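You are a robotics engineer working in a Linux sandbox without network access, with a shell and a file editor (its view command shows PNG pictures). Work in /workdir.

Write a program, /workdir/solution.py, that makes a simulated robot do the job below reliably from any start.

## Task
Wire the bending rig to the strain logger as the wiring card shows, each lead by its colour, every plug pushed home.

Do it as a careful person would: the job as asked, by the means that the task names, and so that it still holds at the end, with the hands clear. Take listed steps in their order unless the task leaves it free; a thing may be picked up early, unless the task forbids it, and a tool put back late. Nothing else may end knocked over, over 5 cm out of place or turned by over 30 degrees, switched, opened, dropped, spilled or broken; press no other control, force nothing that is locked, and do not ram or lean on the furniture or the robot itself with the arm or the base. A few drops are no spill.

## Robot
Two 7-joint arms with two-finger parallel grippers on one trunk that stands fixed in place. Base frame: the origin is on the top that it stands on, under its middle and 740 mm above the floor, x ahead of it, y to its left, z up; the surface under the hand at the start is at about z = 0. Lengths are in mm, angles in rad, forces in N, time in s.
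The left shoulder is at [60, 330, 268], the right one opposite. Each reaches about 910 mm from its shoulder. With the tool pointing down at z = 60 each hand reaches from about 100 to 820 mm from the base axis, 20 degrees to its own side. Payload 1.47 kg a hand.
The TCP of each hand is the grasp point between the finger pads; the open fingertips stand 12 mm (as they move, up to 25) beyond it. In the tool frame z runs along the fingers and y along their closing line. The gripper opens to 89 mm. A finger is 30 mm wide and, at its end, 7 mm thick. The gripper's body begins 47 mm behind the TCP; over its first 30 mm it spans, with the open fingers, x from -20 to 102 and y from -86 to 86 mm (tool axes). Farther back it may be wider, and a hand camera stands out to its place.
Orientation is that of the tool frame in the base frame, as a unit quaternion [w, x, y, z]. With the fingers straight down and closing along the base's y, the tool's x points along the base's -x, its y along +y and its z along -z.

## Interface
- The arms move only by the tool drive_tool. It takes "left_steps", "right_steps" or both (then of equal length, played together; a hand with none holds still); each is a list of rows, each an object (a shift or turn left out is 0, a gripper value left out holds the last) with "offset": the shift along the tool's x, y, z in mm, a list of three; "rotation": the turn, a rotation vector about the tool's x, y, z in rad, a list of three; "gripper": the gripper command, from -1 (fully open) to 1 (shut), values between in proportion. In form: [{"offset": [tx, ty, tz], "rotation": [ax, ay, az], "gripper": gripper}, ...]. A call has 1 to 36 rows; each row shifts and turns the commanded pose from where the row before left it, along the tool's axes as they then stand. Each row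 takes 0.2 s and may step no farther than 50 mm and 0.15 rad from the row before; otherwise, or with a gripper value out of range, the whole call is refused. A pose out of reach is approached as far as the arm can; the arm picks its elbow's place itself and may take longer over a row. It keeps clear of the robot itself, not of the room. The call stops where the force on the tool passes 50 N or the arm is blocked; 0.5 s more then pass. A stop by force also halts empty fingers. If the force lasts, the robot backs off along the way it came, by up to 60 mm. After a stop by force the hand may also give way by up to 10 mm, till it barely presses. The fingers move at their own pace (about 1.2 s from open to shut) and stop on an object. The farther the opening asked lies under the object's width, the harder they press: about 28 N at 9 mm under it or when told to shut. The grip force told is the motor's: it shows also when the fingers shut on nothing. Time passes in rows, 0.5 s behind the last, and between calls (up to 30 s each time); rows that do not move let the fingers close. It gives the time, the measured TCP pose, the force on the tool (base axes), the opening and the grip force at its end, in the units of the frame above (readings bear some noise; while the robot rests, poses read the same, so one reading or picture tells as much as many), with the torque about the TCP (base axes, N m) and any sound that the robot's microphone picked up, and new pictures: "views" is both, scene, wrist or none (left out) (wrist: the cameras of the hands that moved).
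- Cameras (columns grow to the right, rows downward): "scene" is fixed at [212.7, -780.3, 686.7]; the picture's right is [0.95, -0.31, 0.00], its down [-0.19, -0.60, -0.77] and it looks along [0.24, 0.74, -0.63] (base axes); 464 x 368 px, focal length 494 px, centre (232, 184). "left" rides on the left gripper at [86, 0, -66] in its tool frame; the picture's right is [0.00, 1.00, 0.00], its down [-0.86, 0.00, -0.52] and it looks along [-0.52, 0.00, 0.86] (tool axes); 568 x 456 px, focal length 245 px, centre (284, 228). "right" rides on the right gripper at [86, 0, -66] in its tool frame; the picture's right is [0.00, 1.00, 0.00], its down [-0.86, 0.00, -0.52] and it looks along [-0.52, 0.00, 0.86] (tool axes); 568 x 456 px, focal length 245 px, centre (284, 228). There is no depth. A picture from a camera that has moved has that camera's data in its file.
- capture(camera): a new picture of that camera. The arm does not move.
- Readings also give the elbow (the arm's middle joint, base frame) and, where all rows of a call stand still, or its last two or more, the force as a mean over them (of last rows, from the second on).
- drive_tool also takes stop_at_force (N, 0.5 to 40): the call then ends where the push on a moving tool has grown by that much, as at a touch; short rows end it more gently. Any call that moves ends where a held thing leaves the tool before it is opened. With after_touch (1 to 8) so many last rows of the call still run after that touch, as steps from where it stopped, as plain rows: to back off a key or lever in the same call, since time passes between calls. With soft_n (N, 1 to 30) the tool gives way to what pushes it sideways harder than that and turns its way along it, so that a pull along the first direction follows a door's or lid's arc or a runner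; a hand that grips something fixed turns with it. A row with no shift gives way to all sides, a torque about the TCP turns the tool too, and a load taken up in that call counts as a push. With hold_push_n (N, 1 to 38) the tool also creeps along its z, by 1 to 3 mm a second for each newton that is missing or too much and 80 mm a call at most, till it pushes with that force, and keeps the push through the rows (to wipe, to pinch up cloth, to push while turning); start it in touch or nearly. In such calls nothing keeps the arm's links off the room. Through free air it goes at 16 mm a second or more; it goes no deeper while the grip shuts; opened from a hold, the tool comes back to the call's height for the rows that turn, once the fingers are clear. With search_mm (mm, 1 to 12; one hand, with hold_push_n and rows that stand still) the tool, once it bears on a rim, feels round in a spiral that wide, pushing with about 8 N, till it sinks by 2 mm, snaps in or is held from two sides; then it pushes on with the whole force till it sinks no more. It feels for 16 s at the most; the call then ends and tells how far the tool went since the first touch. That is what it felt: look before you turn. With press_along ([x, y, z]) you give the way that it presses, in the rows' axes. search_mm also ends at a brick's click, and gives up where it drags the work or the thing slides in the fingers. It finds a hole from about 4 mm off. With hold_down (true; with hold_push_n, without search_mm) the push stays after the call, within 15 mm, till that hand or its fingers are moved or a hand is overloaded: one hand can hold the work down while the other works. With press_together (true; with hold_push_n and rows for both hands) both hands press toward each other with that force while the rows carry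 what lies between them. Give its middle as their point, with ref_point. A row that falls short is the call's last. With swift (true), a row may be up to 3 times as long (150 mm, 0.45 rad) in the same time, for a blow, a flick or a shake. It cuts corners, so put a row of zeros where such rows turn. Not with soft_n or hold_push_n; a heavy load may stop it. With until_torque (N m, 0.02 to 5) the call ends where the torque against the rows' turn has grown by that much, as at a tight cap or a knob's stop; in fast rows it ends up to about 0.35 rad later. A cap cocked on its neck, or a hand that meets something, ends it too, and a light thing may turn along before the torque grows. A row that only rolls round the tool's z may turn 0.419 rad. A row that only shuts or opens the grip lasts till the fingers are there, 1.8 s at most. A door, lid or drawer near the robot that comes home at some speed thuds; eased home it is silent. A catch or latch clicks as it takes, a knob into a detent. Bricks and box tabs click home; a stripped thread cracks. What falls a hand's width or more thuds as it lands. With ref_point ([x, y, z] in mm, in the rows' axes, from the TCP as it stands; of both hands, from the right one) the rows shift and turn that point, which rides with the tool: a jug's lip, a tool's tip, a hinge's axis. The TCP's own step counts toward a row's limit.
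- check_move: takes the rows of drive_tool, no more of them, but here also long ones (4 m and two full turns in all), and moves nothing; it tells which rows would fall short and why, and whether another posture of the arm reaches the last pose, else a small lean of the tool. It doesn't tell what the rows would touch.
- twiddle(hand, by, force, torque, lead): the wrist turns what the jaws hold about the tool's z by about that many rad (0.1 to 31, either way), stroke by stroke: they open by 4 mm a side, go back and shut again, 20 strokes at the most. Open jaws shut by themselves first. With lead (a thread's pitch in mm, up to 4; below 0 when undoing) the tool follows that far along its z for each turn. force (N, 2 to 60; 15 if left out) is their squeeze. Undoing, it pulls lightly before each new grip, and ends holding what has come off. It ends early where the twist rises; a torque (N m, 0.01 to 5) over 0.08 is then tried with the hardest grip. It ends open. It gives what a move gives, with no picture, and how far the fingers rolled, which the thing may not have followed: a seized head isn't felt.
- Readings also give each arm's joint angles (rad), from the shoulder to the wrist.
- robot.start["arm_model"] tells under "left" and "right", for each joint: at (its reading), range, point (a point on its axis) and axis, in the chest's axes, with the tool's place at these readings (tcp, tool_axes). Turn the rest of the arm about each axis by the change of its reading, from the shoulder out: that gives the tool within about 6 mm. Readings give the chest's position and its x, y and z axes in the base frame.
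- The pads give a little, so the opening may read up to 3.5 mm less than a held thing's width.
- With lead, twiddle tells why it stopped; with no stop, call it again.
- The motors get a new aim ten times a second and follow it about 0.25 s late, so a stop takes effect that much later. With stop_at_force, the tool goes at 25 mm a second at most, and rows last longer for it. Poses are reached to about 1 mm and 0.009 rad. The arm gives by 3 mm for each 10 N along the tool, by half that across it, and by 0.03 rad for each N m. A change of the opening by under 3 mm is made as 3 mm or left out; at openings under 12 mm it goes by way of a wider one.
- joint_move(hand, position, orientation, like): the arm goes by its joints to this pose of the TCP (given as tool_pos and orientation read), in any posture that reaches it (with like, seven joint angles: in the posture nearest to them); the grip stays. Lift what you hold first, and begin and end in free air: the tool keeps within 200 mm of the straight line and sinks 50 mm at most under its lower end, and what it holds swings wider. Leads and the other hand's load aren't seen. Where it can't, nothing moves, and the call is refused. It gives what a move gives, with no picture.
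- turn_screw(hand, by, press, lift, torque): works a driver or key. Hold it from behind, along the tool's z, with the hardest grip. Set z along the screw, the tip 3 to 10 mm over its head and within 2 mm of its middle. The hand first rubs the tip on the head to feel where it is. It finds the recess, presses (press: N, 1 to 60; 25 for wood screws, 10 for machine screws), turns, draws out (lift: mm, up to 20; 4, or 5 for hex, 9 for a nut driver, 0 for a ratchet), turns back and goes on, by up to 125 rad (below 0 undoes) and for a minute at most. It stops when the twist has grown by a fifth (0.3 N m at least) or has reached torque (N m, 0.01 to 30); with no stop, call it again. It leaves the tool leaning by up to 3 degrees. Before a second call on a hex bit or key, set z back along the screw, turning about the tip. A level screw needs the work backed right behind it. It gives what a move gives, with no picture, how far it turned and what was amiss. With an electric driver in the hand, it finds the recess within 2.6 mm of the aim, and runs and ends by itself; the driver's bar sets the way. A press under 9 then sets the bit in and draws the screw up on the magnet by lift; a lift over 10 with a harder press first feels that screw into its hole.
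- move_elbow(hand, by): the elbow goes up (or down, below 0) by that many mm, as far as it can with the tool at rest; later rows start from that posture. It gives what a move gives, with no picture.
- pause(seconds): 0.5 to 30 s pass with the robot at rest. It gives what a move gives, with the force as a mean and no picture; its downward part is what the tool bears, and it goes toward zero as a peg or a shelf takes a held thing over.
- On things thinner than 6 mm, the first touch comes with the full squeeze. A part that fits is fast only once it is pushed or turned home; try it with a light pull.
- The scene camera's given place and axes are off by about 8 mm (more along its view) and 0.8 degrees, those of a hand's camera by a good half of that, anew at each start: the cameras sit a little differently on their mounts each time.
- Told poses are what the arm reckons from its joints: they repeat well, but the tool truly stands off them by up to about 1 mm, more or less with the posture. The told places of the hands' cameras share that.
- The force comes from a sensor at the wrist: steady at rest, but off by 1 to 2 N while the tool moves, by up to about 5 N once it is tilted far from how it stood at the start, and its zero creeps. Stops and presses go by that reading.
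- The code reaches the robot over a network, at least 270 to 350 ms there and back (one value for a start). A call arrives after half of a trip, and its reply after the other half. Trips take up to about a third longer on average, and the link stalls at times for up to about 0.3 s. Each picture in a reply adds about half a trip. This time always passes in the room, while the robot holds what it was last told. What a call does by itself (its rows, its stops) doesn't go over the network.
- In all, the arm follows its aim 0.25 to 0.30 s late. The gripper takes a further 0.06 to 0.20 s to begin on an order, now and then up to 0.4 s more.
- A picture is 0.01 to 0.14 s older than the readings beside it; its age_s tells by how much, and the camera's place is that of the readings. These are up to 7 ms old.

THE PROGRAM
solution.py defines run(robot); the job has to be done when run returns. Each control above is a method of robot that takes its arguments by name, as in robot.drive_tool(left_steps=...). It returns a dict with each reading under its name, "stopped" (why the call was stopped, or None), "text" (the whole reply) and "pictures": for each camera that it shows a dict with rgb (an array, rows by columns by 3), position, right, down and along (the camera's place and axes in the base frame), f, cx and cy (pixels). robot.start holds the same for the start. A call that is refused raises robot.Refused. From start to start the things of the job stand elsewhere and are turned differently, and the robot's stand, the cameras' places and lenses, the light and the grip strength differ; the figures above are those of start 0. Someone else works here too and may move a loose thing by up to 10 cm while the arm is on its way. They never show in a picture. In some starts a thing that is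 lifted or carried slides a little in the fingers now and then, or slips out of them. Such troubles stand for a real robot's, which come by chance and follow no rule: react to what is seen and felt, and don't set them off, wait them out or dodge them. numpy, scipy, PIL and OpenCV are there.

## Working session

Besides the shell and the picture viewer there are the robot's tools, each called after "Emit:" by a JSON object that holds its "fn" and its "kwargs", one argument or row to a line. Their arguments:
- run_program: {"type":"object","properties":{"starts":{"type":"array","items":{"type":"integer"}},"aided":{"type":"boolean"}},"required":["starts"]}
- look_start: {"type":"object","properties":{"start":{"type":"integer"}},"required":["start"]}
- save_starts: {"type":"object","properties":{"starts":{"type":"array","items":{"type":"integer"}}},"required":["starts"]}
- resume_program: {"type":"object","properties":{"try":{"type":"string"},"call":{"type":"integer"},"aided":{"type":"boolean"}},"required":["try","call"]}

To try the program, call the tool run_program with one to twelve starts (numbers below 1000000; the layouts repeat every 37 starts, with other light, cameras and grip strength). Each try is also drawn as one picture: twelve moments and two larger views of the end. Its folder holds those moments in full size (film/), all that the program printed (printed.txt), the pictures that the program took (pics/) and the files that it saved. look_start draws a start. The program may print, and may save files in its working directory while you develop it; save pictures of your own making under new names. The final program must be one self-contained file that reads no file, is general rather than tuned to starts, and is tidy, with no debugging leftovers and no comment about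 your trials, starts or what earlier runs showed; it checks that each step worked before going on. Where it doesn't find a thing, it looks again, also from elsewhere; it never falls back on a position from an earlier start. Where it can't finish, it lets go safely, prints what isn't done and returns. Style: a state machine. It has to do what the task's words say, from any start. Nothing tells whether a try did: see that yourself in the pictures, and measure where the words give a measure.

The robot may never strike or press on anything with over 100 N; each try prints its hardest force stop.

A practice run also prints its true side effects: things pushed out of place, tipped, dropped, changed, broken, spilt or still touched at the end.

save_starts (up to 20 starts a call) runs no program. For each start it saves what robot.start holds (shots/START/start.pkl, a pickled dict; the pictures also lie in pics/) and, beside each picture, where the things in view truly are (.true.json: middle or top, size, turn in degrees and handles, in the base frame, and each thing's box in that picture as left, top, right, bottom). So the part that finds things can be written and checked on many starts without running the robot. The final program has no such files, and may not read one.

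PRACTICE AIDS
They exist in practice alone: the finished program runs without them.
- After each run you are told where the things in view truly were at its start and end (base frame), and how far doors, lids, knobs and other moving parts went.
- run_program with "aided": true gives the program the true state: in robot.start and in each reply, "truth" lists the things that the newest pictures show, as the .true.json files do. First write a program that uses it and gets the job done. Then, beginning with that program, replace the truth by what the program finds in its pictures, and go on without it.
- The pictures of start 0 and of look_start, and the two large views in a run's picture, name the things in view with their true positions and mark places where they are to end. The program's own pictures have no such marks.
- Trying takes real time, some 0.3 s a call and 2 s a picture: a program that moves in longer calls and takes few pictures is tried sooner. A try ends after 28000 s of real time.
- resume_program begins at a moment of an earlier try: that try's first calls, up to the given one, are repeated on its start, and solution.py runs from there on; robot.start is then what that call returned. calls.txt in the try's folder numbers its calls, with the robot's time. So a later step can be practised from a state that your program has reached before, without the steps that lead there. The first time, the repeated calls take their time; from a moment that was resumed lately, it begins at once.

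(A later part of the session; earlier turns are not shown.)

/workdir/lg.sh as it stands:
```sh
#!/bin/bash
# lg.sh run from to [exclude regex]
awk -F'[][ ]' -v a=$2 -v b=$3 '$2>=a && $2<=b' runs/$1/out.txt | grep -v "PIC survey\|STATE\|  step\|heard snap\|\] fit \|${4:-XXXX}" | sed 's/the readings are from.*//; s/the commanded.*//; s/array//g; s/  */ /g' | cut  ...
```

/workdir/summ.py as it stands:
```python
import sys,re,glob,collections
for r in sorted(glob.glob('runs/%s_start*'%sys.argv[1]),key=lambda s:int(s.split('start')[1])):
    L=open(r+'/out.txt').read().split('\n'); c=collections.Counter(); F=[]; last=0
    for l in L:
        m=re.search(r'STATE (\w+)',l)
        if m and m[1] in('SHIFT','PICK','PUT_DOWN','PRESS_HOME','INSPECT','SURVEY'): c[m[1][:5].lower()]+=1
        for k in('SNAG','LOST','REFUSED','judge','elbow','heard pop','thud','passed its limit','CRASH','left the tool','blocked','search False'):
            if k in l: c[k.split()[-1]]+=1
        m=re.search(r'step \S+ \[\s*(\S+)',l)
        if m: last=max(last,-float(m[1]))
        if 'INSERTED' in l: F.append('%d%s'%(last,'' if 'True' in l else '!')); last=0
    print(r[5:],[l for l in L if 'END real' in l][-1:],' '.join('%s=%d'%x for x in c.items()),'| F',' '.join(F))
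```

Emit:
{"fn": "run_program", "kwargs": {
  "starts": [44,47,555006,74025,50,38,40,45,49,52]
}}

```text
start 44: the program ran to its end; ended at 1405 s after 721 calls; force stops 0; side effects: none; picture: runs/032_start44/film.png
truly, at the start (base frame, mm): green lead middle [302.0, -45.0, 4.0]; green plug middle [409.0, 184.0, 7.0], turned 133.0 degrees; green plug middle [269.0, -305.0, 7.0], turned -5.0 degrees; red lead middle [253.0, 125.0, 3.0]; red plug middle [273.0, 389.0, 7.0], turned -4.0 degrees; red plug middle [233.0, -139.0, 7.0], turned -14.0 degrees; yellow lead middle [424.0, -60.0, 3.0]; yellow plug middle [481.0, 197.0, 7.0], turned 160.0 degrees; yellow plug middle [395.0, -323.0, 7.0], turned -6.0 degrees; blue lead middle [313.0, 94.0, 3.0]; blue plug middle [317.0, 359.0, 7.0], turned -1.0 degrees; blue plug middle [305.0, -170.0, 7.0], turned 179.0 degrees; white lead middle [434.0, 155.0, 3.0]; white plug middle [496.0, 413.0, 7.0], turned 167.0 degrees; white plug middle [373.0, -103.0, 7.0], turned 167.0 degrees; orange lead middle [213.0, -16.0, 3.0]
truly, at the end (base frame, mm): green lead middle [349.0, 152.0, 16.0]; green plug middle [477.0, 324.0, 40.0], turned -38.0 degrees; green plug middle [434.0, -27.0, 40.0], turned -101.0 degrees; red lead middle [334.0, 155.0, 17.0]; red plug middle [479.0, 280.0, 40.0], turned 90.0 degrees; red plug middle [438.0, 17.0, 40.0], turned 97.0 degrees; yellow lead middle [349.0, 59.0, 21.0]; yellow plug middle [481.0, 236.0, 40.0], turned 93.0 degrees; yellow plug middle [426.0, -115.0, 40.0], turned 85.0 degrees; blue lead middle [333.0, 74.0, 17.0]; blue plug middle [484.0, 192.0, 40.0], turned -67.0 degrees; blue plug middle [430.0, -71.0, 40.0], turned -100.0 degrees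; white lead middle [346.0, -15.0, 16.0]; white plug middle [485.0, 148.0, 40.0], turned 84.0 degrees; white plug middle [417.0, -202.0, 40.0], turned 90.0 degrees; orange lead middle [337.0, 3.0, 19.0]

start 47: the program ran to its end; ended at 1527 s after 812 calls; force stops 0; side effects: none; picture: runs/032_start47/film.png
truly, at the start (base frame, mm): green lead middle [332.0, -10.0, 4.0]; green plug middle [332.0, 255.0, 7.0], turned 180.0 degrees; green plug middle [331.0, -275.0, 7.0], turned -2.0 degrees; red lead middle [149.0, -92.0, 3.0]; red plug middle [191.0, -354.0, 7.0], turned 8.0 degrees; yellow lead middle [406.0, -10.0, 3.0]; yellow plug middle [412.0, 255.0, 7.0], turned 179.0 degrees; yellow plug middle [402.0, -275.0, 7.0], turned -1.0 degrees; blue lead middle [336.0, 94.0, 3.0]; blue plug middle [384.0, 349.0, 7.0], turned -1.0 degrees; blue plug middle [293.0, -158.0, 7.0], turned -169.0 degrees; white lead middle [365.0, 8.0, 5.0]; white plug middle [302.0, 255.0, 8.0], turned 18.0 degrees; white plug middle [369.0, -256.0, 7.0], turned -180.0 degrees; orange lead middle [213.0, -47.0, 3.0]; orange plug middle [198.0, 218.0, 7.0], turned -171.0 degrees
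truly, at the end (base frame, mm): green lead middle [337.0, 79.0, 18.0]; green plug middle [428.0, 274.0, 40.0], turned -83.0 degrees; green plug middle [450.0, -76.0, 40.0], turned -91.0 degrees; red lead middle [317.0, 92.0, 19.0]; red plug middle [436.0, 231.0, 40.0], turned 102.0 degrees; red plug middle [451.0, -33.0, 40.0], turned -86.0 degrees; yellow lead middle [340.0, 16.0, 17.0]; yellow plug middle [441.0, 187.0, 40.0], turned 98.0 degrees; yellow plug middle [449.0, -164.0, 40.0], turned 89.0 degrees; blue lead middle [340.0, 38.0, 18.0]; blue plug middle [448.0, 144.0, 40.0], turned 107.0 degrees; blue plug middle [449.0, -120.0, 40.0], turned -93.0 degrees; white lead middle [347.0, -84.0, 19.0]; white plug middle [454.0, 100.0, 40.0], turned 97.0 degrees; white plug middle [447.0, -252.0, 40.0], turned -97.0 degrees; orange lead middle [328.0, -80.0, 18.0]

start 555006: the program ran to its end; ended at 1298 s after 691 calls; force stops 0; side effects: none; picture: runs/032_start555006/film.png
truly, at the start (base frame, mm): green lead middle [282.0, -112.0, 3.0]; green plug middle [282.0, 153.0, 7.0], turned 0.0 degrees; green plug middle [282.0, -377.0, 7.0], turned -1.0 degrees; red lead middle [167.0, -138.0, 3.0]; red plug middle [156.0, 127.0, 7.0], turned 2.0 degrees; red plug middle [178.0, -403.0, 7.0], turned 1.0 degrees; yellow lead middle [371.0, -116.0, 3.0]; yellow plug middle [378.0, 149.0, 7.0], turned 179.0 degrees; yellow plug middle [364.0, -380.0, 7.0], turned -2.0 degrees; blue lead middle [330.0, -206.0, 3.0]; blue plug middle [366.0, 56.0, 7.0], turned -7.0 degrees; blue plug middle [291.0, -468.0, 7.0], turned 172.0 degrees; white lead middle [336.0, -35.0, 4.0]; white plug middle [337.0, 228.0, 7.0], turned 177.0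 degrees; white plug middle [383.0, -293.0, 7.0], turned 18.0 degrees; orange lead middle [219.0, -111.0, 3.0]
truly, at the end (base frame, mm): green lead middle [286.0, -10.0, 17.0]; green plug middle [397.0, 170.0, 40.0], turned -78.0 degrees; green plug middle [394.0, -180.0, 40.0], turned 97.0 degrees; red lead middle [274.0, -9.0, 18.0]; red plug middle [406.0, 127.0, 40.0], turned 98.0 degrees; red plug middle [395.0, -137.0, 40.0], turned 88.0 degrees; yellow lead middle [291.0, -93.0, 17.0]; yellow plug middle [413.0, 83.0, 40.0], turned -80.0 degrees; yellow plug middle [388.0, -268.0, 40.0], turned -94.0 degrees; blue lead middle [279.0, -89.0, 15.0]; blue plug middle [420.0, 40.0, 40.0], turned -70.0 degrees; blue plug middle [390.0, -224.0, 40.0], turned -150.0 degrees; white lead middle [298.0, -175.0, 18.0]; white plug middle [428.0, -4.0, 40.0], turned 100.0 degrees; white plug middle [381.0, -356.0, 40.0], turned 85.0 degrees; orange lead middle [283.0, -176.0, 20.0]

start 74025: the program ran to its end; ended at 1194 s after 641 calls; force stops 0; side effects: none; picture: runs/032_start74025/film.png
truly, at the start (base frame, mm): green lead middle [379.0, -109.0, 4.0]; green plug middle [430.0, 150.0, 7.0], turned -5.0 degrees; green plug middle [311.0, -364.0, 7.0], turned 170.0 degrees; red lead middle [173.0, -9.0, 3.0]; red plug middle [165.0, -273.0, 7.0], turned -3.0 degrees; yellow lead middle [409.0, 3.0, 3.0]; yellow plug middle [417.0, 267.0, 7.0], turned 178.0 degrees; yellow plug middle [397.0, -261.0, 7.0], turned -4.0 degrees; blue lead middle [318.0, 9.0, 3.0]; blue plug middle [327.0, 274.0, 7.0], turned -2.0 degrees; blue plug middle [307.0, -256.0, 7.0], turned 178.0 degrees; white lead middle [364.0, -14.0, 4.0];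 white plug middle [364.0, 250.0, 7.0], turned 180.0 degrees; white plug middle [377.0, -277.0, 7.0], turned -2.0 degrees; orange lead middle [249.0, 5.0, 3.0]; orange plug middle [282.0, 268.0, 7.0], turned 179.0 degrees
truly, at the end (base frame, mm): green lead middle [349.0, 80.0, 17.0]; green plug middle [470.0, 256.0, 40.0], turned 88.0 degrees; green plug middle [438.0, -102.0, 40.0], turned -129.0 degrees; red lead middle [332.0, 84.0, 18.0]; red plug middle [471.0, 212.0, 40.0], turned -81.0 degrees; red plug middle [442.0, -59.0, 41.0], turned -87.0 degrees; yellow lead middle [348.0, -4.0, 17.0]; yellow plug middle [475.0, 168.0, 40.0], turned -84.0 degrees; yellow plug middle [428.0, -190.0, 40.0], turned -126.0 degrees; blue lead middle [348.0, 11.0, 17.0]; blue plug middle [476.0, 125.0, 40.0], turned 90.0 degrees; blue plug middle [433.0, -146.0, 40.0], turned 87.0 degrees; white lead middle [344.0, -83.0, 18.0]; white plug middle [480.0, 80.0, 40.0], turned -74.0 degrees; white plug middle [417.0, -277.0, 40.0], turned -108.0 degrees; orange lead middle [329.0, -85.0, 18.0]

start 50: the program ran to its end; ended at 2600 s after 1262 calls; force stops 0; side effects: bl blue a is still touched; picture: runs/032_start50/film.png
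truly, at the start (base frame, mm): green lead middle [237.0, -133.0, 3.0]; green plug middle [243.0, 132.0, 7.0], turned -1.0 degrees; green plug middle [232.0, -398.0, 7.0], turned -2.0 degrees; red lead middle [148.0, 38.0, 5.0]; red plug middle [224.0, 292.0, 7.0], turned -17.0 degrees; red plug middle [107.0, -219.0, 7.0], turned -177.0 degrees; yellow lead middle [318.0, -154.0, 3.0]; yellow plug middle [301.0, 111.0, 7.0], turned -176.0 degrees; yellow plug middle [337.0, -418.0, 7.0], turned 4.0 degrees; blue lead middle [217.0, -47.0, 3.0]; blue plug middle [220.0, 217.0, 7.0], turned -3.0 degrees; white lead middle [272.0, -22.0, 3.0]; white plug middle [283.0, 243.0, 7.0], turned 178.0 degrees; white plug middle [260.0, -286.0, 7.0], turned 178.0 degrees; orange lead middle [168.0, -107.0, 5.0]; orange plug middle [166.0, 158.0, 7.0], turned 0.0 degrees
truly, at the end (base frame, mm): green lead middle [238.0, 30.0, 21.0]; green plug middle [347.0, -140.0, 40.0], turned 87.0 degrees; red lead middle [214.0, 41.0, 17.0]; red plug middle [348.0, -96.0, 40.0], turned 91.0 degrees; yellow lead middle [236.0, -45.0, 15.0]; yellow plug middle [324.0, 136.0, 40.0], turned 90.0 degrees; yellow plug middle [345.0, -228.0, 40.0], turned 91.0 degrees; blue lead middle [145.0, 212.0, 6.0]; blue plug middle [233.0, 451.0, 7.0], turned -56.0 degrees; blue plug middle [119.0, -50.0, 7.0], turned -170.0 degrees; white lead middle [238.0, -135.0, 15.0]; white plug middle [328.0, 48.0, 40.0], turned 90.0 degrees; white plug middle [344.0, -316.0, 40.0], turned 90.0 degrees; orange lead middle [238.0, -98.0, 22.0]; orange plug middle [330.0, 4.0, 40.0], turned 88.0 degrees; orange plug middle [345.0, -272.0, 40.0], turned -138.0 degrees
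CRASH ^^
  File "solution.py", line 1177, in call
    reply = getattr(self.robot, control)(**arguments)
  File "solution.py", line 2094, in f
    if s.__dict__.get('t',0)>2600: raise SystemError('dev time cap')
                                   ^^^^^^^^^^^^^^^^^^^^^^^^^^^^^^^^^
SystemError: dev time cap

start 38: the program ran to its end; ended at 2623 s after 1201 calls; force stops 0; side effects: bl green b is still touched; picture: runs/032_start38/film.png
truly, at the start (base frame, mm): green lead middle [412.0, 132.0, 4.0]; green plug middle [345.0, 384.0, 7.0], turned 6.0 degrees; green plug middle [449.0, -119.0, 7.0], turned 164.0 degrees; red lead middle [170.0, -58.0, 3.0]; red plug middle [194.0, 206.0, 7.0], turned -5.0 degrees; red plug middle [147.0, -321.0, 7.0], turned -6.0 degrees; yellow lead middle [380.0, -17.0, 4.0]; yellow plug middle [385.0, 237.0, 7.0], turned 158.0 degrees; yellow plug middle [434.0, -274.0, 7.0], turned 6.0 degrees; blue lead middle [287.0, -33.0, 3.0]; blue plug middle [302.0, 232.0, 7.0], turned -4.0 degrees; blue plug middle [269.0, -297.0, 7.0], turned 176.0 degrees; white lead middle [405.0, -20.0, 3.0]; white plug middle [418.0, 240.0, 7.0], turned 7.0 degrees; white plug middle [396.0, -282.0, 7.0], turned -179.0 degrees; orange lead middle [266.0, 95.0, 3.0]
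truly, at the end (base frame, mm): green lead middle [293.0, 1.0, 328.0]; green plug middle [345.0, 28.0, 70.0], turned 18.0 degrees; green plug middle [243.0, -60.0, 550.0], turned 165.0 degrees; red lead middle [330.0, 124.0, 38.0]; red plug middle [340.0, 339.0, 7.0], turned -30.0 degrees; red plug middle [200.0, 29.0, 12.0], turned 49.0 degrees; yellow lead middle [372.0, 53.0, 51.0]; yellow plug middle [468.0, 225.0, 40.0], turned -92.0 degrees; yellow plug middle [462.0, -138.0, 40.0], turned -93.0 degrees; blue lead middle [338.0, 133.0, 40.0]; blue plug middle [312.0, 362.0, 7.0], turned -13.0 degrees; blue plug middle [241.0, -23.0, 17.0], turned 96.0 degrees; white lead middle [359.0, -43.0, 16.0]; white plug middle [462.0, 137.0, 40.0], turned -87.0 degrees; white plug middle [459.0, -226.0, 40.0], turned 91.0 degrees; orange lead middle [367.0, -34.0, 96.0]
CRASH ^^
  File "solution.py", line 1177, in call
    reply = getattr(self.robot, control)(**arguments)
  File "solution.py", line 2094, in f
    if s.__dict__.get('t',0)>2600: raise SystemError('dev time cap')
                                   ^^^^^^^^^^^^^^^^^^^^^^^^^^^^^^^^^
SystemError: dev time cap

start 40: the program ran to its end; ended at 2521 s after 1191 calls; force stops 0; side effects: none; picture: runs/032_start40/film.png
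truly, at the start (base frame, mm): green lead middle [371.0, -7.0, 3.0]; green plug middle [373.0, 258.0, 7.0], turned -1.0 degrees; green plug middle [368.0, -272.0, 7.0], turned -1.0 degrees; red lead middle [178.0, 181.0, 3.0]; red plug middle [178.0, 446.0, 7.0], turned 0.0 degrees; red plug middle [180.0, -84.0, 7.0], turned -1.0 degrees; yellow lead middle [350.0, 100.0, 3.0]; yellow plug middle [350.0, 365.0, 7.0], turned -180.0 degrees; yellow plug middle [350.0, -165.0, 7.0], turned 0.0 degrees; blue lead middle [255.0, 91.0, 3.0]; blue plug middle [258.0, 356.0, 7.0], turned -1.0 degrees; blue plug middle [250.0, -174.0, 7.0], turned 179.0 degrees; white lead middle [315.0, 60.0, 3.0]; white plug middle [320.0, 325.0, 7.0], turned 180.0 degrees; white plug middle [308.0, -205.0, 7.0], turned 179.0 degrees; orange lead middle [195.0, 28.0, 3.0]
truly, at the end (base frame, mm): green lead middle [314.0, 210.0, 18.0]; green plug middle [415.0, 377.0, 40.0], turned 92.0 degrees; green plug middle [409.0, 15.0, 40.0], turned 77.0 degrees; red lead middle [361.0, 203.0, 18.0]; red plug middle [416.0, 333.0, 40.0], turned -89.0 degrees; red plug middle [419.0, 58.0, 40.0], turned -102.0 degrees; yellow lead middle [302.0, 122.0, 15.0]; yellow plug middle [419.0, 289.0, 40.0], turned 89.0 degrees; yellow plug middle [389.0, -71.0, 40.0], turned -111.0 degrees; blue lead middle [285.0, 117.0, 16.0]; blue plug middle [420.0, 245.0, 40.0], turned -88.0 degrees; blue plug middle [400.0, -28.0, 40.0], turned -103.0 degrees; white lead middle [291.0, 31.0, 19.0]; white plug middle [421.0, 201.0, 40.0], turned 94.0 degrees; white plug middle [370.0, -156.0, 40.0], turned 76.0 degrees; orange lead middle [313.0, 69.0, 25.0]

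start 45: the program ran to its end; ended at 2600 s after 1205 calls; force stops 0; side effects: none; picture: runs/032_start45/film.png
truly, at the start (base frame, mm): green lead middle [288.0, -160.0, 3.0]; green plug middle [342.0, 98.0, 7.0], turned 178.0 degrees; green plug middle [229.0, -417.0, 7.0], turned -13.0 degrees; red lead middle [252.0, 53.0, 3.0]; red plug middle [297.0, 314.0, 7.0], turned -10.0 degrees; red plug middle [207.0, -208.0, 7.0], turned -11.0 degrees; yellow lead middle [397.0, -176.0, 3.0]; yellow plug middle [429.0, 85.0, 7.0], turned -177.0 degrees; yellow plug middle [359.0, -436.0, 7.0], turned -179.0 degrees; blue lead middle [309.0, -56.0, 5.0]; blue plug middle [298.0, 206.0, 7.0], turned -8.0 degrees; blue plug middle [297.0, -318.0, 7.0], turned 173.0 degrees; white lead middle [379.0, 6.0, 3.0]; white plug middle [391.0, 268.0, 7.0], turned 179.0 degrees; white plug middle [430.0, -246.0, 7.0], turned -146.0 degrees; orange lead middle [301.0, 39.0, 3.0]
truly, at the end (base frame, mm): green lead middle [366.0, 45.0, 17.0]; green plug middle [467.0, 228.0, 40.0], turned 90.0 degrees; green plug middle [452.0, -142.0, 40.0], turned 91.0 degrees; red lead middle [359.0, 9.0, 19.0]; red plug middle [465.0, 185.0, 40.0], turned -93.0 degrees; red plug middle [451.0, -98.0, 40.0], turned -88.0 degrees; yellow lead middle [361.0, -39.0, 19.0]; yellow plug middle [465.0, 141.0, 40.0], turned -93.0 degrees; yellow plug middle [457.0, -230.0, 40.0], turned -85.0 degrees; blue lead middle [337.0, -45.0, 16.0]; blue plug middle [463.0, 97.0, 40.0], turned -93.0 degrees; blue plug middle [454.0, -186.0, 40.0], turned -88.0 degrees; white lead middle [340.0, -184.0, 19.0]; white plug middle [259.0, 39.0, 7.0], turned 40.0 degrees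; white plug middle [303.0, -430.0, 7.0], turned -178.0 degrees; orange lead middle [226.0, -230.0, 5.0]
CRASH ^^
  File "solution.py", line 1177, in call
    reply = getattr(self.robot, control)(**arguments)
  File "solution.py", line 2094, in f
    if s.__dict__.get('t',0)>2600: raise SystemError('dev time cap')
                                   ^^^^^^^^^^^^^^^^^^^^^^^^^^^^^^^^^
SystemError: dev time cap

start 49: the program ran to its end; ended at 2601 s after 1228 calls; force stops 0; side effects: none; picture: runs/032_start49/film.png
truly, at the start (base frame, mm): green lead middle [298.0, -137.0, 3.0]; green plug middle [334.0, 125.0, 7.0], turned -8.0 degrees; green plug middle [261.0, -399.0, 7.0], turned -8.0 degrees; red lead middle [219.0, -83.0, 4.0]; red plug middle [216.0, 172.0, 7.0], turned 161.0 degrees; red plug middle [221.0, -342.0, 7.0], turned -10.0 degrees; yellow lead middle [431.0, -46.0, 3.0]; yellow plug middle [451.0, 219.0, 7.0], turned 176.0 degrees; yellow plug middle [413.0, -310.0, 7.0], turned -5.0 degrees; blue lead middle [375.0, -201.0, 4.0]; blue plug middle [423.0, 41.0, 7.0], turned 19.0 degrees; blue plug middle [307.0, -446.0, 7.0], turned -178.0 degrees; white lead middle [367.0, -83.0, 3.0]; white plug middle [386.0, 171.0, 7.0], turned 163.0 degrees; white plug middle [372.0, -335.0, 7.0], turned -23.0 degrees; orange lead middle [222.0, -30.0, 3.0]
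truly, at the end (base frame, mm): green lead middle [358.0, 41.0, 23.0]; green plug middle [465.0, 220.0, 40.0], turned 94.0 degrees; green plug middle [457.0, -140.0, 41.0], turned 80.0 degrees; red lead middle [391.0, -19.0, 33.0]; red plug middle [468.0, 176.0, 40.0], turned 95.0 degrees; red plug middle [464.0, -98.0, 40.0], turned -103.0 degrees; yellow lead middle [352.0, -45.0, 16.0]; yellow plug middle [472.0, 132.0, 40.0], turned -41.0 degrees; yellow plug middle [443.0, -227.0, 40.0], turned 130.0 degrees; blue lead middle [345.0, -35.0, 21.0]; blue plug middle [475.0, 88.0, 40.0], turned -86.0 degrees; blue plug middle [450.0, -183.0, 40.0], turned -97.0 degrees; white lead middle [385.0, -118.0, 34.0]; white plug middle [478.0, 45.0, 40.0], turned 92.0 degrees; white plug middle [429.0, -314.0, 40.0], turned 78.0 degrees; orange lead middle [357.0, -104.0, 31.0]
CRASH ^^
  File "solution.py", line 1177, in call
    reply = getattr(self.robot, control)(**arguments)
  File "solution.py", line 2094, in f
    if s.__dict__.get('t',0)>2600: raise SystemError('dev time cap')
                                   ^^^^^^^^^^^^^^^^^^^^^^^^^^^^^^^^^
SystemError: dev time cap

start 52: the program ran to its end; ended at 1848 s after 903 calls; force stops 0; side effects: none; picture: runs/032_start52/film.png
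truly, at the start (base frame, mm): green lead middle [333.0, 141.0, 3.0]; green plug middle [334.0, 406.0, 7.0], turned 0.0 degrees; green plug middle [331.0, -124.0, 7.0], turned -1.0 degrees; red lead middle [230.0, 3.0, 4.0]; red plug middle [287.0, -247.0, 7.0], turned -1.0 degrees; yellow lead middle [401.0, 63.0, 3.0]; yellow plug middle [405.0, 328.0, 7.0], turned 179.0 degrees; yellow plug middle [398.0, -202.0, 7.0], turned -1.0 degrees; blue lead middle [298.0, 80.0, 3.0]; blue plug middle [296.0, 345.0, 7.0], turned 0.0 degrees; blue plug middle [296.0, -185.0, 7.0], turned -180.0 degrees; white lead middle [367.0, 108.0, 3.0]; white plug middle [366.0, 373.0, 7.0], turned -180.0 degrees; white plug middle [366.0, -157.0, 7.0], turned -180.0 degrees; orange lead middle [226.0, 80.0, 3.0]; orange plug middle [260.0, 341.0, 7.0], turned 175.0 degrees
truly, at the end (base frame, mm): green lead middle [349.0, 176.0, 19.0]; green plug middle [460.0, 371.0, 40.0], turned -85.0 degrees; green plug middle [427.0, 12.0, 40.0], turned -93.0 degrees; red lead middle [382.0, 159.0, 17.0]; red plug middle [463.0, 327.0, 40.0], turned -86.0 degrees; red plug middle [431.0, 56.0, 40.0], turned -93.0 degrees; yellow lead middle [344.0, 113.0, 13.0]; yellow plug middle [465.0, 283.0, 40.0], turned 92.0 degrees; yellow plug middle [422.0, -76.0, 40.0], turned 89.0 degrees; blue lead middle [325.0, 111.0, 18.0]; blue plug middle [469.0, 240.0, 40.0], turned 94.0 degrees; blue plug middle [425.0, -32.0, 40.0], turned 86.0 degrees; white lead middle [339.0, 21.0, 17.0]; white plug middle [471.0, 196.0, 40.0], turned -86.0 degrees; white plug middle [416.0, -163.0, 40.0], turned -94.0 degrees; orange lead middle [340.0, 52.0, 19.0]
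```

```bash
cd /workdir; sed -i "s/'INSPECT','SURVEY'/'INSPECT','SURVEY','HOIST','UNPLUG','RECOVER'/" summ.py; python3 summ.py 032; for s in 44 47 555006 74025 50 38 40 45 49 52; do echo == $s; grep -h "FAULT\|hoisted\|UNPLUGGED" runs/032_start$s/out.txt | cut -c1-120; cat runs/032_start$s/printed.txt | head -5; done; cat sh2.py
```

```text
032_start38 ['[1202 2623] END real 4759 cpu 206'] surve=39 shift=26 pick=12 press=4 hoist=5 elbow=10 unplu=1 pop=1 thud=1 SNAG=1 LOST=1 put_d=2 judge=1 CRASH=1 | F 15 22! 22! 24 10 11 0! 24!
032_start40 ['[1191 2521] END real 4192 cpu 174'] surve=33 elbow=27 shift=19 pick=12 press=5 hoist=5 thud=1 SNAG=1 LOST=1 tool=1 unplu=1 pop=1 recov=1 put_d=1 inspe=1 | F 24! 15 17 16! 14 30 20 13! 24! 16 23! 23 8
032_start44 ['[721 1404] END real 2288 cpu 87'] surve=18 elbow=6 shift=11 pick=6 press=3 inspe=1 | F 11 19 23! 14 20 15 11 26! 19 17! 20 20
032_start45 ['[1206 2600] END real 4512 cpu 255'] surve=35 elbow=6 shift=19 pick=13 hoist=5 thud=1 SNAG=1 LOST=1 unplu=1 pop=1 put_d=1 press=2 CRASH=1 | F 20 12 22! 23 13 15 10 23! 11
032_start47 ['[812 1526] END real 2403 cpu 132'] surve=22 shift=14 pick=7 elbow=4 inspe=1 | F 19 17 15 19 9 10 20 16 17 11 13 11
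032_start49 ['[1229 2601] END real 5155 cpu 171'] surve=34 shift=19 pick=13 hoist=4 unplu=1 pop=1 thud=2 SNAG=1 LOST=1 elbow=9 press=4 judge=2 inspe=1 CRASH=1 | F 19 8 11 19 12 24! 15 12 13 9 27! 16! 25! 17 15
032_start50 ['[1263 2600] END real 3645 cpu 218'] surve=41 elbow=17 shift=33 pick=7 hoist=1 CRASH=1 | F 16 18 8 13 13 9 12 9 16 9
032_start52 ['[903 1848] END real 2988 cpu 102'] surve=23 elbow=31 shift=11 pick=10 hoist=4 recov=1 put_d=1 thud=1 SNAG=1 LOST=1 press=2 unplu=1 pop=1 inspe=1 | F 11 13 26! 18! 13 14 16 21 13 13 18 15 22
032_start74025 ['[641 1194] END real 1890 cpu 77'] surve=15 shift=8 elbow=3 pick=6 press=2 inspe=1 | F 19 14 22! 18 19 16 19 8 10 16 17 21!
032_start555006 ['[691 1298] END real 1993 cpu 81'] surve=18 elbow=26 shift=10 pick=7 put_d=1 inspe=1 | F 15 18 21 14 19 16 14 10 12 9 11 20
== 44
[0 0] FAULT plan [None, None, None, None, None, None]
== 47
[0 0] FAULT plan [None, None, None, None, None, None]
== 555006
[0 0] FAULT plan [None, None, None, None, None, None]
== 74025
[0 0] FAULT plan [None, None, None, None, None, None]
== 50
[0 0] FAULT plan [None, None, None, None, None, None]
[847 1716] PIC hoisted left [269.8  50.8 570.8] [0.7 0.2 0.5] 
CRASH ^^
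  File "solution.py", line 1177, in call
    reply = getattr(self.robot, control)(**arguments)
  File "solution.py", line 2094, in f
    if s.__dict__.get('t',0)>2600: raise SystemError('dev time cap')
== 38
[0 0] FAULT plan [None, 'hr', 'dr', 'ul', 'hl', None]
[224 413] FAULT hr
[235 458] PIC hoisted right [220.7 -46.6 568.4] [ 0.4  0.  -0.8] 
[273 563] FAULT dr
[377 786] FAULT ul
[433 887] UNPLUGGED blue left 14.0
[435 910] PIC hoisted left [277.5  49.5 568.4] [ 0.  -0.2 -0.1] 
[660 1413] FAULT hl
[672 1463] PIC hoisted left [170.2  49.2 569.6] [ 0.1 -0.3 -0.1] 
[737 1629] FAULT dropped right
[743 1659] PIC hoisted left [170.2  48.8 569.6] [ 0.  -0.5 -0.1] 
    trace('PIC hoisted', hand, self.arms.pose(hand).pos, self.arms.force(hand), self.arms.call("capture", camera="scene"
CRASH ^^
  File "solution.py", line 1177, in call
    reply = getattr(self.robot, control)(**arguments)
  File "solution.py", line 2094, in f
    if s.__dict__.get('t',0)>2600: raise SystemError('dev time cap')
== 40
[0 0] FAULT plan [None, 'hr', 'dr', 'ul', 'hl', None]
[279 520] FAULT hr
[291 566] PIC hoisted right [149.5 -49.3 570.6] [ 0.  -0.2 -0.2] 
[329 670] FAULT dr
[350 713] FAULT dropped right
[356 742] PIC hoisted left [250.3  49.5 570.2] [-0.1  0.6  0. ] 
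[428 936] PIC hoisted left [231.5  47.7 569.2] [-0.1  0.4  1. ] 
[487 1080] FAULT ul
[528 1159] UNPLUGGED red left 14.1
[530 1185] PIC hoisted left [161.4  50.7 570.5] [-0.2  0.9  0.9] 
[1034 2182] FAULT hl
[1046 2231] PIC hoisted left [143.3  51.4 571.3] [-1.6  1.4  1.1] 
== 45
[0 0] FAULT plan [None, 'hr', 'dr', 'ul', 'hl', None]
[265 506] FAULT hr
[277 560] PIC hoisted right [173.3 -49.8 570.9] [ 0.2 -0.1 -0.3] 
[326 682] FAULT dr
[347 729] FAULT dropped right
[353 759] PIC hoisted left [240.7  48.5 569.7] [-0.6  0.4 -0.3] 
[436 950] FAULT ul
[552 1181] UNPLUGGED blue left 14.1
[702 1472] FAULT hl
[714 1522] PIC hoisted left [160.5  48.4 569.3] [-1.4  0.4 -0.4] 
[978 2079] PIC hoisted right [169.7 -50.9 570.5] [-0.1  0.4 -0.3] 
[1149 2452] PIC hoisted right [168.6 -51.4 570.2] [-0.2 -0.1 -0.5] 
CRASH ^^
  File "solution.py", line 1177, in call
    reply = getattr(self.robot, control)(**arguments)
  File "solution.py", line 2094, in f
    if s.__dict__.get('t',0)>2600: raise SystemError('dev time cap')
== 49
[0 0] FAULT plan ['hl', None, 'ur', 'dl', None, 'hr']
[103 179] FAULT hl
[114 226] PIC hoisted left [170.2  50.8 569.8] [ 0.4 -0.1 -0.4] 
[251 532] FAULT ur
[293 615] UNPLUGGED white right 14.0
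[296 644] PIC hoisted right [279.  -52.3 571. ] [ 0.3  0.3 -0.3] 
[356 798] FAULT dl
[377 842] FAULT dropped left
[383 869] PIC hoisted right [280.5 -49.4 569.9] [ 0.4  0.2 -0.2] 
[579 1272] FAULT hr
[591 1326] PIC hoisted right [247.9 -52.2 570.9] [ 1.7 -0.4 -1.2] 
CRASH ^^
  File "solution.py", line 1177, in call
    reply = getattr(self.robot, control)(**arguments)
  File "solution.py", line 2094, in f
    if s.__dict__.get('t',0)>2600: raise SystemError('dev time cap')
== 52
[0 0] FAULT plan [None, 'hr', 'dr', 'ul', 'hl', None]
[164 284] FAULT hr
[175 326] PIC hoisted right [251.4 -50.6 569.8] [-0.1  0.  -0.7] 
[215 424] FAULT dr
[236 468] FAULT dropped right
[242 498] PIC hoisted left [168.8  49.9 569.2] [ 0.6  0.1 -0.6] 
[306 660] FAULT ul
[363 762] UNPLUGGED blue left 13.9
[365 787] PIC hoisted left [240.6  52.4 570.6] [ 0.3  0.9 -0.1] 
[403 889] FAULT hl
[414 932] PIC hoisted left [239.6  48.7 569.7] [-0.1  0.9  0.6] 
# compact story of a run: shifts and picks with plug places before/after
import sys,re
seen={}; pend=None
def show(c): return re.sub(r', \d+\)',')',seen.get(c,'')).replace(' ','')
for l in open('runs/'+sys.argv[1]+'/out.txt'):
    if not l.startswith('['): continue
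    k=l[1:].split()[0]; t=l.split('] ',1)[1].strip(); t=re.sub(' +',' ',t)
    m=re.match(r'seen (\w+) (.*)',t)
    if m: seen[m[1]]=m[2]
    if t.startswith('lead '):
        if pend: print('->',show(pend)); pend=None
        lead=t.split()[1]
    if t.startswith('shift options'): tgt=t.split()[2:4]
    if t.startswith('down'): d=t.split()
    if t.startswith('shift by'):
        v=[round(float(x)) for x in re.search(r'\[(.*?)\]',t)[1].split()[:2]]
        print(k,lead[0].upper(),'sh',tgt[0],tgt[1][0],'via',d[3],d[2][0],d[5],v,show(tgt[0]),end=' '); pend=tgt[0]
    if t.startswith('down') and d[3]=='barrel': print(k,'PICK',d[1],d[2][0],d[5],show(d[1]))
    if re.match('CAUGHT|HOOKED|SNAG|LOST|INTERR|STATE PUT|draw clear',t): print(' !!',k,t[:80],end=' ' if pend else '\n')
```

```bash
cd /workdir && sed -i "s/STATE PUT|draw clear/STATE PUT|STATE HOIST|FAULT|UNPLUGGED|INSERTED.*False|PRESSED|judge/" sh2.py; python3 sh2.py 032_start50 | cut -c1-170;  python3 sh2.py 032_start52 | cut -c1-170
```

```text
 !! 0 FAULT plan [None, None, None, None, None, None]
73 Y sh yellow l via ends l 1.05 [-47, 81] [(302,108,93),(337,-417,-87)] -> [(256,190,95),(331,-331,-83)]
98 Y sh yellow r via ends r 1.36 [-46, -143] [(256,190,95),(331,-331,-83)] -> [(263,52,94),(287,-472,-83)]
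132 Y sh green l via ends l 1.0 [4, 34] [(243,130,89),(232,-396,-91)] -> [(247,163,88),(233,-362,-91)]
158 PICK yellow l 3.85 [(263,51,94),(287,-474,-84)]
164 PICK yellow r 0.0 [(263,51,94),(287,-474,-84)]
221 B sh blue r via ends r 2.23 [7, 23] [(220,215,87),(215,-312,-90)] -> [(222,237,86),(224,-289,-89)]
241 B sh blue l via cord l 2.26 [65, 200] [(222,237,86),(224,-289,-89)] -> [(219,407,144),(223,-87,-94)]
266 B sh blue r via cord l 3.46 [10, 94] [(219,407,144),(223,-87,-94)] -> [(199,483,158),(223,6,-93)]
291 W sh white l via ends l 1.0 [-31, 14] [(285,242,87),(260,-287,-93)] -> [(252,255,94),(262,-271,-93)]
317 PICK white r 0.1 [(252,255,94),(262,-271,-93)]
323 PICK white l 0.88 [(252,255,94),(262,-271,-93)]
375 O sh orange r via ends l 1.27 [127, 141] [(171,156,91),(153,-370,-90)] -> [(189,170,84),(158,-356,-94)]
401 O sh orange r via ends r 2.22 [56, -62] [(189,170,84),(158,-356,-94)] -> [(194,106,81),(216,-419,-92)]
426 O sh orange l via ends l 1.64 [-23, -25] [(194,106,81),(216,-419,-92)] -> [(167,81,85),(213,-440,-93)]
453 O sh orange r via ends r 1.0 [24, 0] [(167,81,85),(213,-440,-93)] -> [(167,79,89),(234,-442,-84)]
485 O sh red r via ends l 2.02 [82, 18] [(166,348,94),(118,-167,-112)] -> [(248,364,89),(125,-145,-106)]
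514 PICK orange l 0.05 [(166,79,89),(235,-443,-83)]
520 PICK orange r 0.0 [(166,79,89),(235,-443,-83)]
573 G sh green l via ends r 1.3 [2, 24] [(248,160,83),(235,-362,-84)] -> [(248,160,84),(236,-341,-61)]
599 G sh green l via cord l 3.28 [-84, 0] [(248,160,84),(236,-341,-61)] -> [(244,97,16),(211,-354,-91)]
623 G sh green l via cord l 2.14 [-63, 13] [(244,97,16),(211,-354,-91)] -> [(179,117,19),(218,-314,-99)]
648 G sh green r via ends r 1.36 [-12, -113] [(179,117,19),(218,-314,-99)] -> [(184,87,81),(206,-428,-97)]
690 G sh green r via ends r 3.3 [24, 0] [(184,87,81),(206,-427,-97)] -> [(184,86,80),(230,-427,-93)]
719 PICK green l 0.0 [(184,86,80),(230,-427,-93)]
725 PICK green r 0.0 [(184,86,80),(230,-427,-93)]
779 B sh blue r via cord l 3.24 [68, 49] [(199,484,151),(215,0,-99)] -> [(211,486,173),(235,65,-115)]
805 B sh blue r via ends l 1.0 [19, -14] [(211,486,173),(235,65,-115)] -> [(231,475,174),(236,65,-115)]
839 PICK blue l 0.0 [(231,475,175),(235,65,-115)]
 !! 844 STATE HOIST
871 B sh blue r via cord r 2.26 [7, -64] [(254,429,65),(256,0,-41)] -> [(237,384,74),(274,-57,-25)]
896 B sh blue l via ends l 4.2 [-5, 44] [(237,384,74),(274,-57,-25)] -> [(231,426,76),(270,-58,-34)]
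918 PICK blue r 0.0 [(231,426,76),(270,-58,-34)]
942 PICK red r 0.1 [(253,367,83),(116,-130,-126)]
948 PICK red l 0.0 [(253,367,83),(116,-130,-126)]
1009 B sh blue l via ends l 1.27 [-27, 47] [(216,426,56),(266,-62,-39)] -> [(189,472,55),(239,-32,-59)]
1034 B sh blue l via ends l 1.02 [19, -14] [(189,472,55),(239,-32,-59)] -> [(209,459,48),(238,-34,-55)]
1058 B sh blue l via ends l 1.13 [24, 0] [(209,459,48),(238,-34,-55)] -> [(233,458,42),(238,-34,-55)]
1081 B sh blue l via ends l 1.23 [-19, 14] [(233,458,42),(238,-34,-55)] -> [(215,471,46),(238,-31,-59)]
1103 B sh blue r via ends r 4.17 [-114, 0] [(215,471,46),(238,-31,-59)] -> [(212,460,48),None]
1130 B sh blue l via ends l 1.23 [-19, 14] [(212,460,48),None] -> [(195,475,43),None]
1156 B sh blue l via ends l 1.03 [19, -14] [(195,475,43),None] -> [(216,461,37),None]
1183 B sh blue l via ends l 1.03 [24, -5] [(216,461,37),None] -> [(241,456,34),None]
1210 B sh blue l via ends l 1.19 [-19, 14] [(241,456,34),None] -> [(223,471,35),None]
1236 B sh blue l via ends l 1.03 [7, -23] [(223,471,35),None] -> [(232,448,34),(119,-49,-81)]
 !! 0 FAULT plan [None, 'hr', 'dr', 'ul', 'hl', None]
70 Y sh yellow r via ends r 1.36 [-52, -38] [(405,326,89),(398,-199,-92)] -> [(406,284,88),(347,-238,-95)]
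89 PICK yellow l 0.0 [(406,284,88),(347,-238,-95)]
95 PICK yellow r 0.0 [(406,284,88),(347,-238,-95)]
149 G sh white l via ends l 1.0 [14, 42] [(367,371,90),(366,-155,-90)] -> [(382,413,89),(366,-114,-91)]
 !! 164 FAULT hr
168 PICK green r 0.1 [(335,404,90),(332,-120,-85)]
 !! 173 STATE HOIST
 !! 176 INTERRUPTED ["right hand out of reach, approached as far as the arm can: row 19 
 !! 177 STATE PUT_DOWN
200 W sh white r via ends r 1.0 [-24, -5] [(381,413,90),(366,-113,-90)] -> [(381,405,88),(343,-118,-92)]
 !! 215 FAULT dr
219 PICK white l 0.0 [(381,405,88),(343,-118,-92)]
225 PICK white r 0.0 [(381,405,88),(343,-118,-92)]
 !! 236 FAULT dropped right
 !! 236 SNAG [array([ 0.3, 0.6, -0.1]), array([-0.1, 0.2, -0.3])] [array([405.1, 253.5, 
 !! 237 LOST right white 0.0
 !! 239 STATE HOIST
266 B sh blue r via ends l 1.0 [57, 99] [(298,344,90),(298,-182,-87)] -> [(355,441,87),(294,-80,-91)]
291 B sh green l via ends l 1.05 [-86, 38] [(248,8,68),(285,-477,-92)] -> [(165,49,91),(274,-450,-65)]
 !! 306 FAULT ul
310 PICK blue l 0.0 [(355,442,88),(293,-80,-90)]
 !! 333 INSERTED blue left False [-5.1 0. -3.4]
 !! 347 PRESSED blue left True 18.48
 !! 363 UNPLUGGED blue left 13.9
 !! 363 STATE HOIST
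388 R sh red l via ends l 1.37 [40, -18] [(187,250,74),(285,-246,-92)] -> [(225,238,58),(285,-248,-93)]
 !! 403 FAULT hl
407 PICK red l 0.0 [(225,238,58),(285,-248,-93)]
 !! 412 STATE HOIST
435 PICK red r 0.0 [(334,421,73),(261,8,-154)]
441 PICK red l 0.95 [(334,421,73),(261,8,-154)]
 !! 462 INSERTED red right False [-5.3 1.4 -4.1]
 !! 496 PRESSED red right True 12.75
511 PICK white l 0.0 [(299,417,72),(257,-91,-117)]
517 PICK white r 0.0 [(299,417,72),(257,-91,-117)]
576 O sh blue r via ends r 1.31 [-19, -14] [(261,420,73),(222,8,-55)] -> [(263,420,74),(201,-8,-55)]
596 PICK orange r 0.33 [(258,341,86),(199,-180,-88)]
602 PICK orange l 0.09 [(258,341,86),(199,-180,-88)]
667 G sh green l via ends l 1.03 [-24, 5] [(184,35,137),(274,-450,-64)] -> [(163,42,139),(275,-435,-73)]
699 G sh green r via ends r 1.0 [-7, -23] [(163,42,139),(275,-435,-73)] -> [(177,37,132),(266,-454,-70)]
736 G sh green r via ends r 1.29 [24, 0] [(177,37,132),(266,-454,-70)] -> [(178,37,133),(289,-454,-66)]
756 PICK green l 0.1 [(178,37,133),(289,-454,-66)]
762 PICK green r 0.0 [(178,37,133),(289,-454,-66)]
822 B sh blue r via cord r 2.26 [-121, -88] [(263,421,67),(292,30,-92)] -> [(241,391,77),(229,11,-5)]
842 PICK blue r 0.0 [(241,391,77),(229,11,-5)]
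848 PICK blue l 0.0 [(241,391,77),(229,11,-5)]
```

View /workdir/runs/032_start50/film.png

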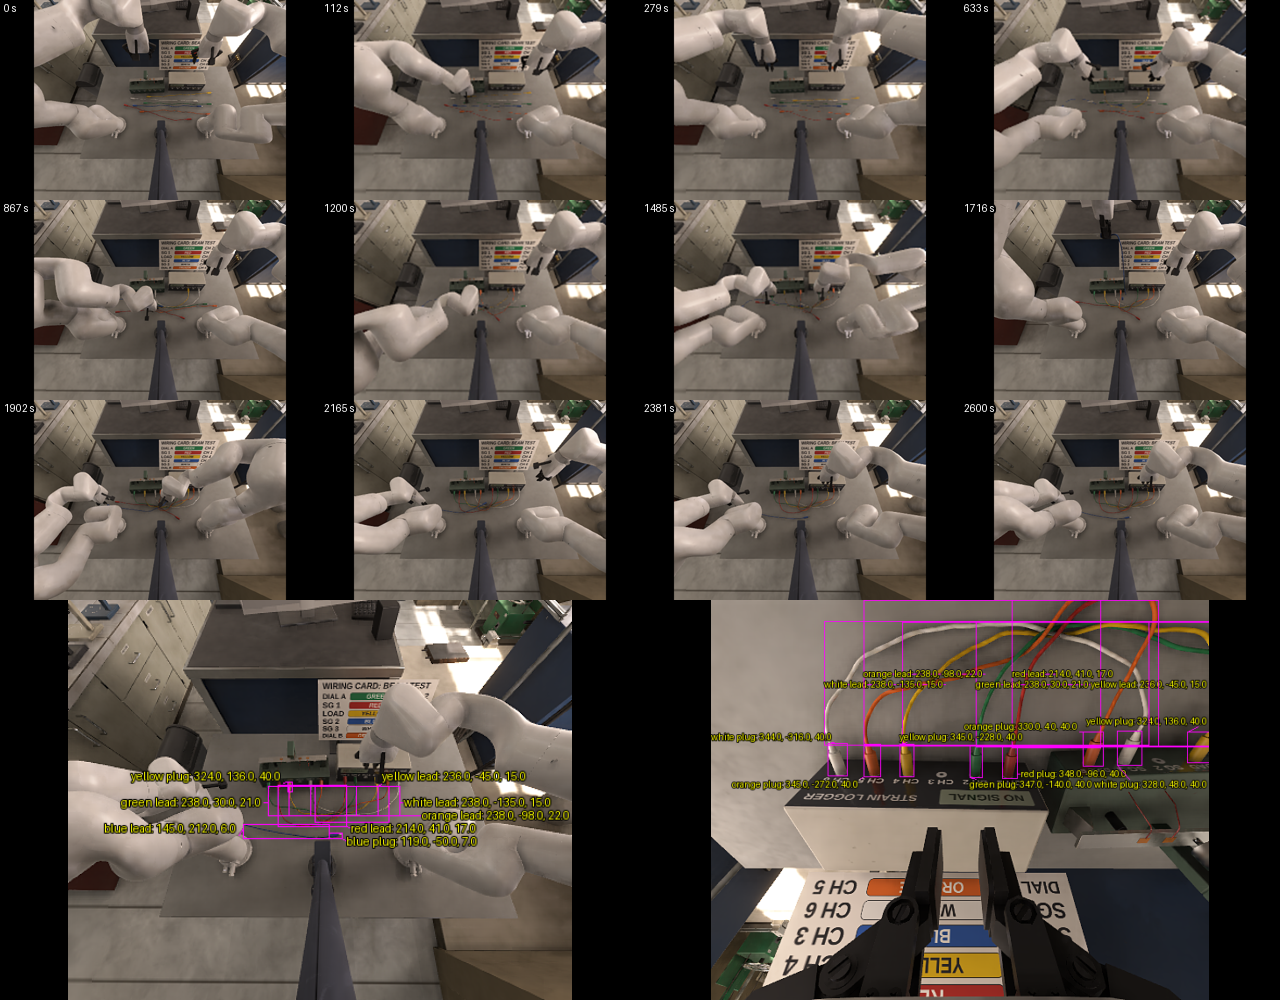

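```bash
cd /workdir && W=200 ./lg.sh 032_start50 905 935 'seen\|elbow'; W=200 ./lg.sh 032_start50 998 1036 'seen\|elbow'; W=200 ./lg.sh 032_start50 1245 1265 'seen\|elbow' | head -20
```

```text
[912 1884] lead blue br
[913 1884] choose blue right ('right', 26, 0.0) 78.76
[914 1884] choose blue left ('left', 26, 0.0) 193.86
[916 1890] PIC close blue right [(([1.8, 0.6]), -3, 82)]
[918 1897] down blue right barrel cost 0.0 touched True off [-0.5 -0.2 -0.4] [-0.2 -0.3 1.5]
[920 1900] gap 13.6 [-0.4 -0.1 0.8] 26.9
[922 1901] PIC close blue left [(([-11.5, 2.9]), -14, 82)]
[923 1901] PIC down 
[998 2038] lead blue b
[999 2038] choose blue right ('right', 26, 0.0) 84.13
[999 2038] choose blue left None 202.17
[1002 2038] shift options blue left 11 [('ends', 'l', 'l', 1.3, 9.7), ('cord', 'l', 'l', 2.7, 8.3), ('ends', 'r', 'r', 1.1, 8.5)]
[1004 2046] PIC close blue left [(([-0.6, 0.3]), 0, 84)]
[1006 2054] down blue left ends cost 1.27 touched True off [-0.3 -0.5 0.3] [0.4 0. 2.2]
[1008 2057] gap 30.1 [ 0. -0.1 4.8] 35.5
[1009 2058] shift by [-27. 46.8 0. ] from [215.9 425.9 35.5] lift 14.0
[1011 2063] PIC down 
[1023 2091] lead blue b
[1023 2091] choose blue right None 105.94
[1025 2091] shift options blue right 139 [('cord', 'r', 'l', 3.6, -1.6), ('ends', 'l', 'l', 1.3, -0.4)]
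[1025 2091] choose blue left None 255.25
[1027 2091] shift options blue left 3 [('ends', 'l', 'l', 1.3, 9.4), ('cord', 'l', 'l', 4.3, 5.5)]
[1029 2100] PIC close blue left [(([-0.5, 0.1]), 0, 85)]
[1031 2108] down blue left ends cost 1.02 touched True off [0.1 0.4 0.3] [0.7 0. 2.1]
[1033 2111] gap 30.1 [-0.3 0.6 7.2] 35.5
[1034 2112] shift by [ 19.4 -14.1 0. ] from [189.4 472.6 35.5] lift 14.0
[1036 2115] PIC down 
[1254 2582] lead blue b
[1255 2582] choose blue right ('right', 26, 0.0) 225.92
[1255 2582] choose blue left None 213.12
[1258 2582] shift options blue left 0 [('ends', 'l', 'l', 1.2, 6.1), ('cord', 'l', 'l', 2.9, 3.7), ('ends', 'r', 'r', 1.0, -5.7)]
[1260 2593] PIC close blue left [(([-0.7, 0.2]), 0, 85)]
[1262 2600] down blue left ends cost 1.19 touched True off [ 0.4 -0.1 0.3] [0.9 0.2 1.8]
[1263 2600] CRASH Traceback (most recent call last):
[1263 2600] END real 3645 cpu 218
```

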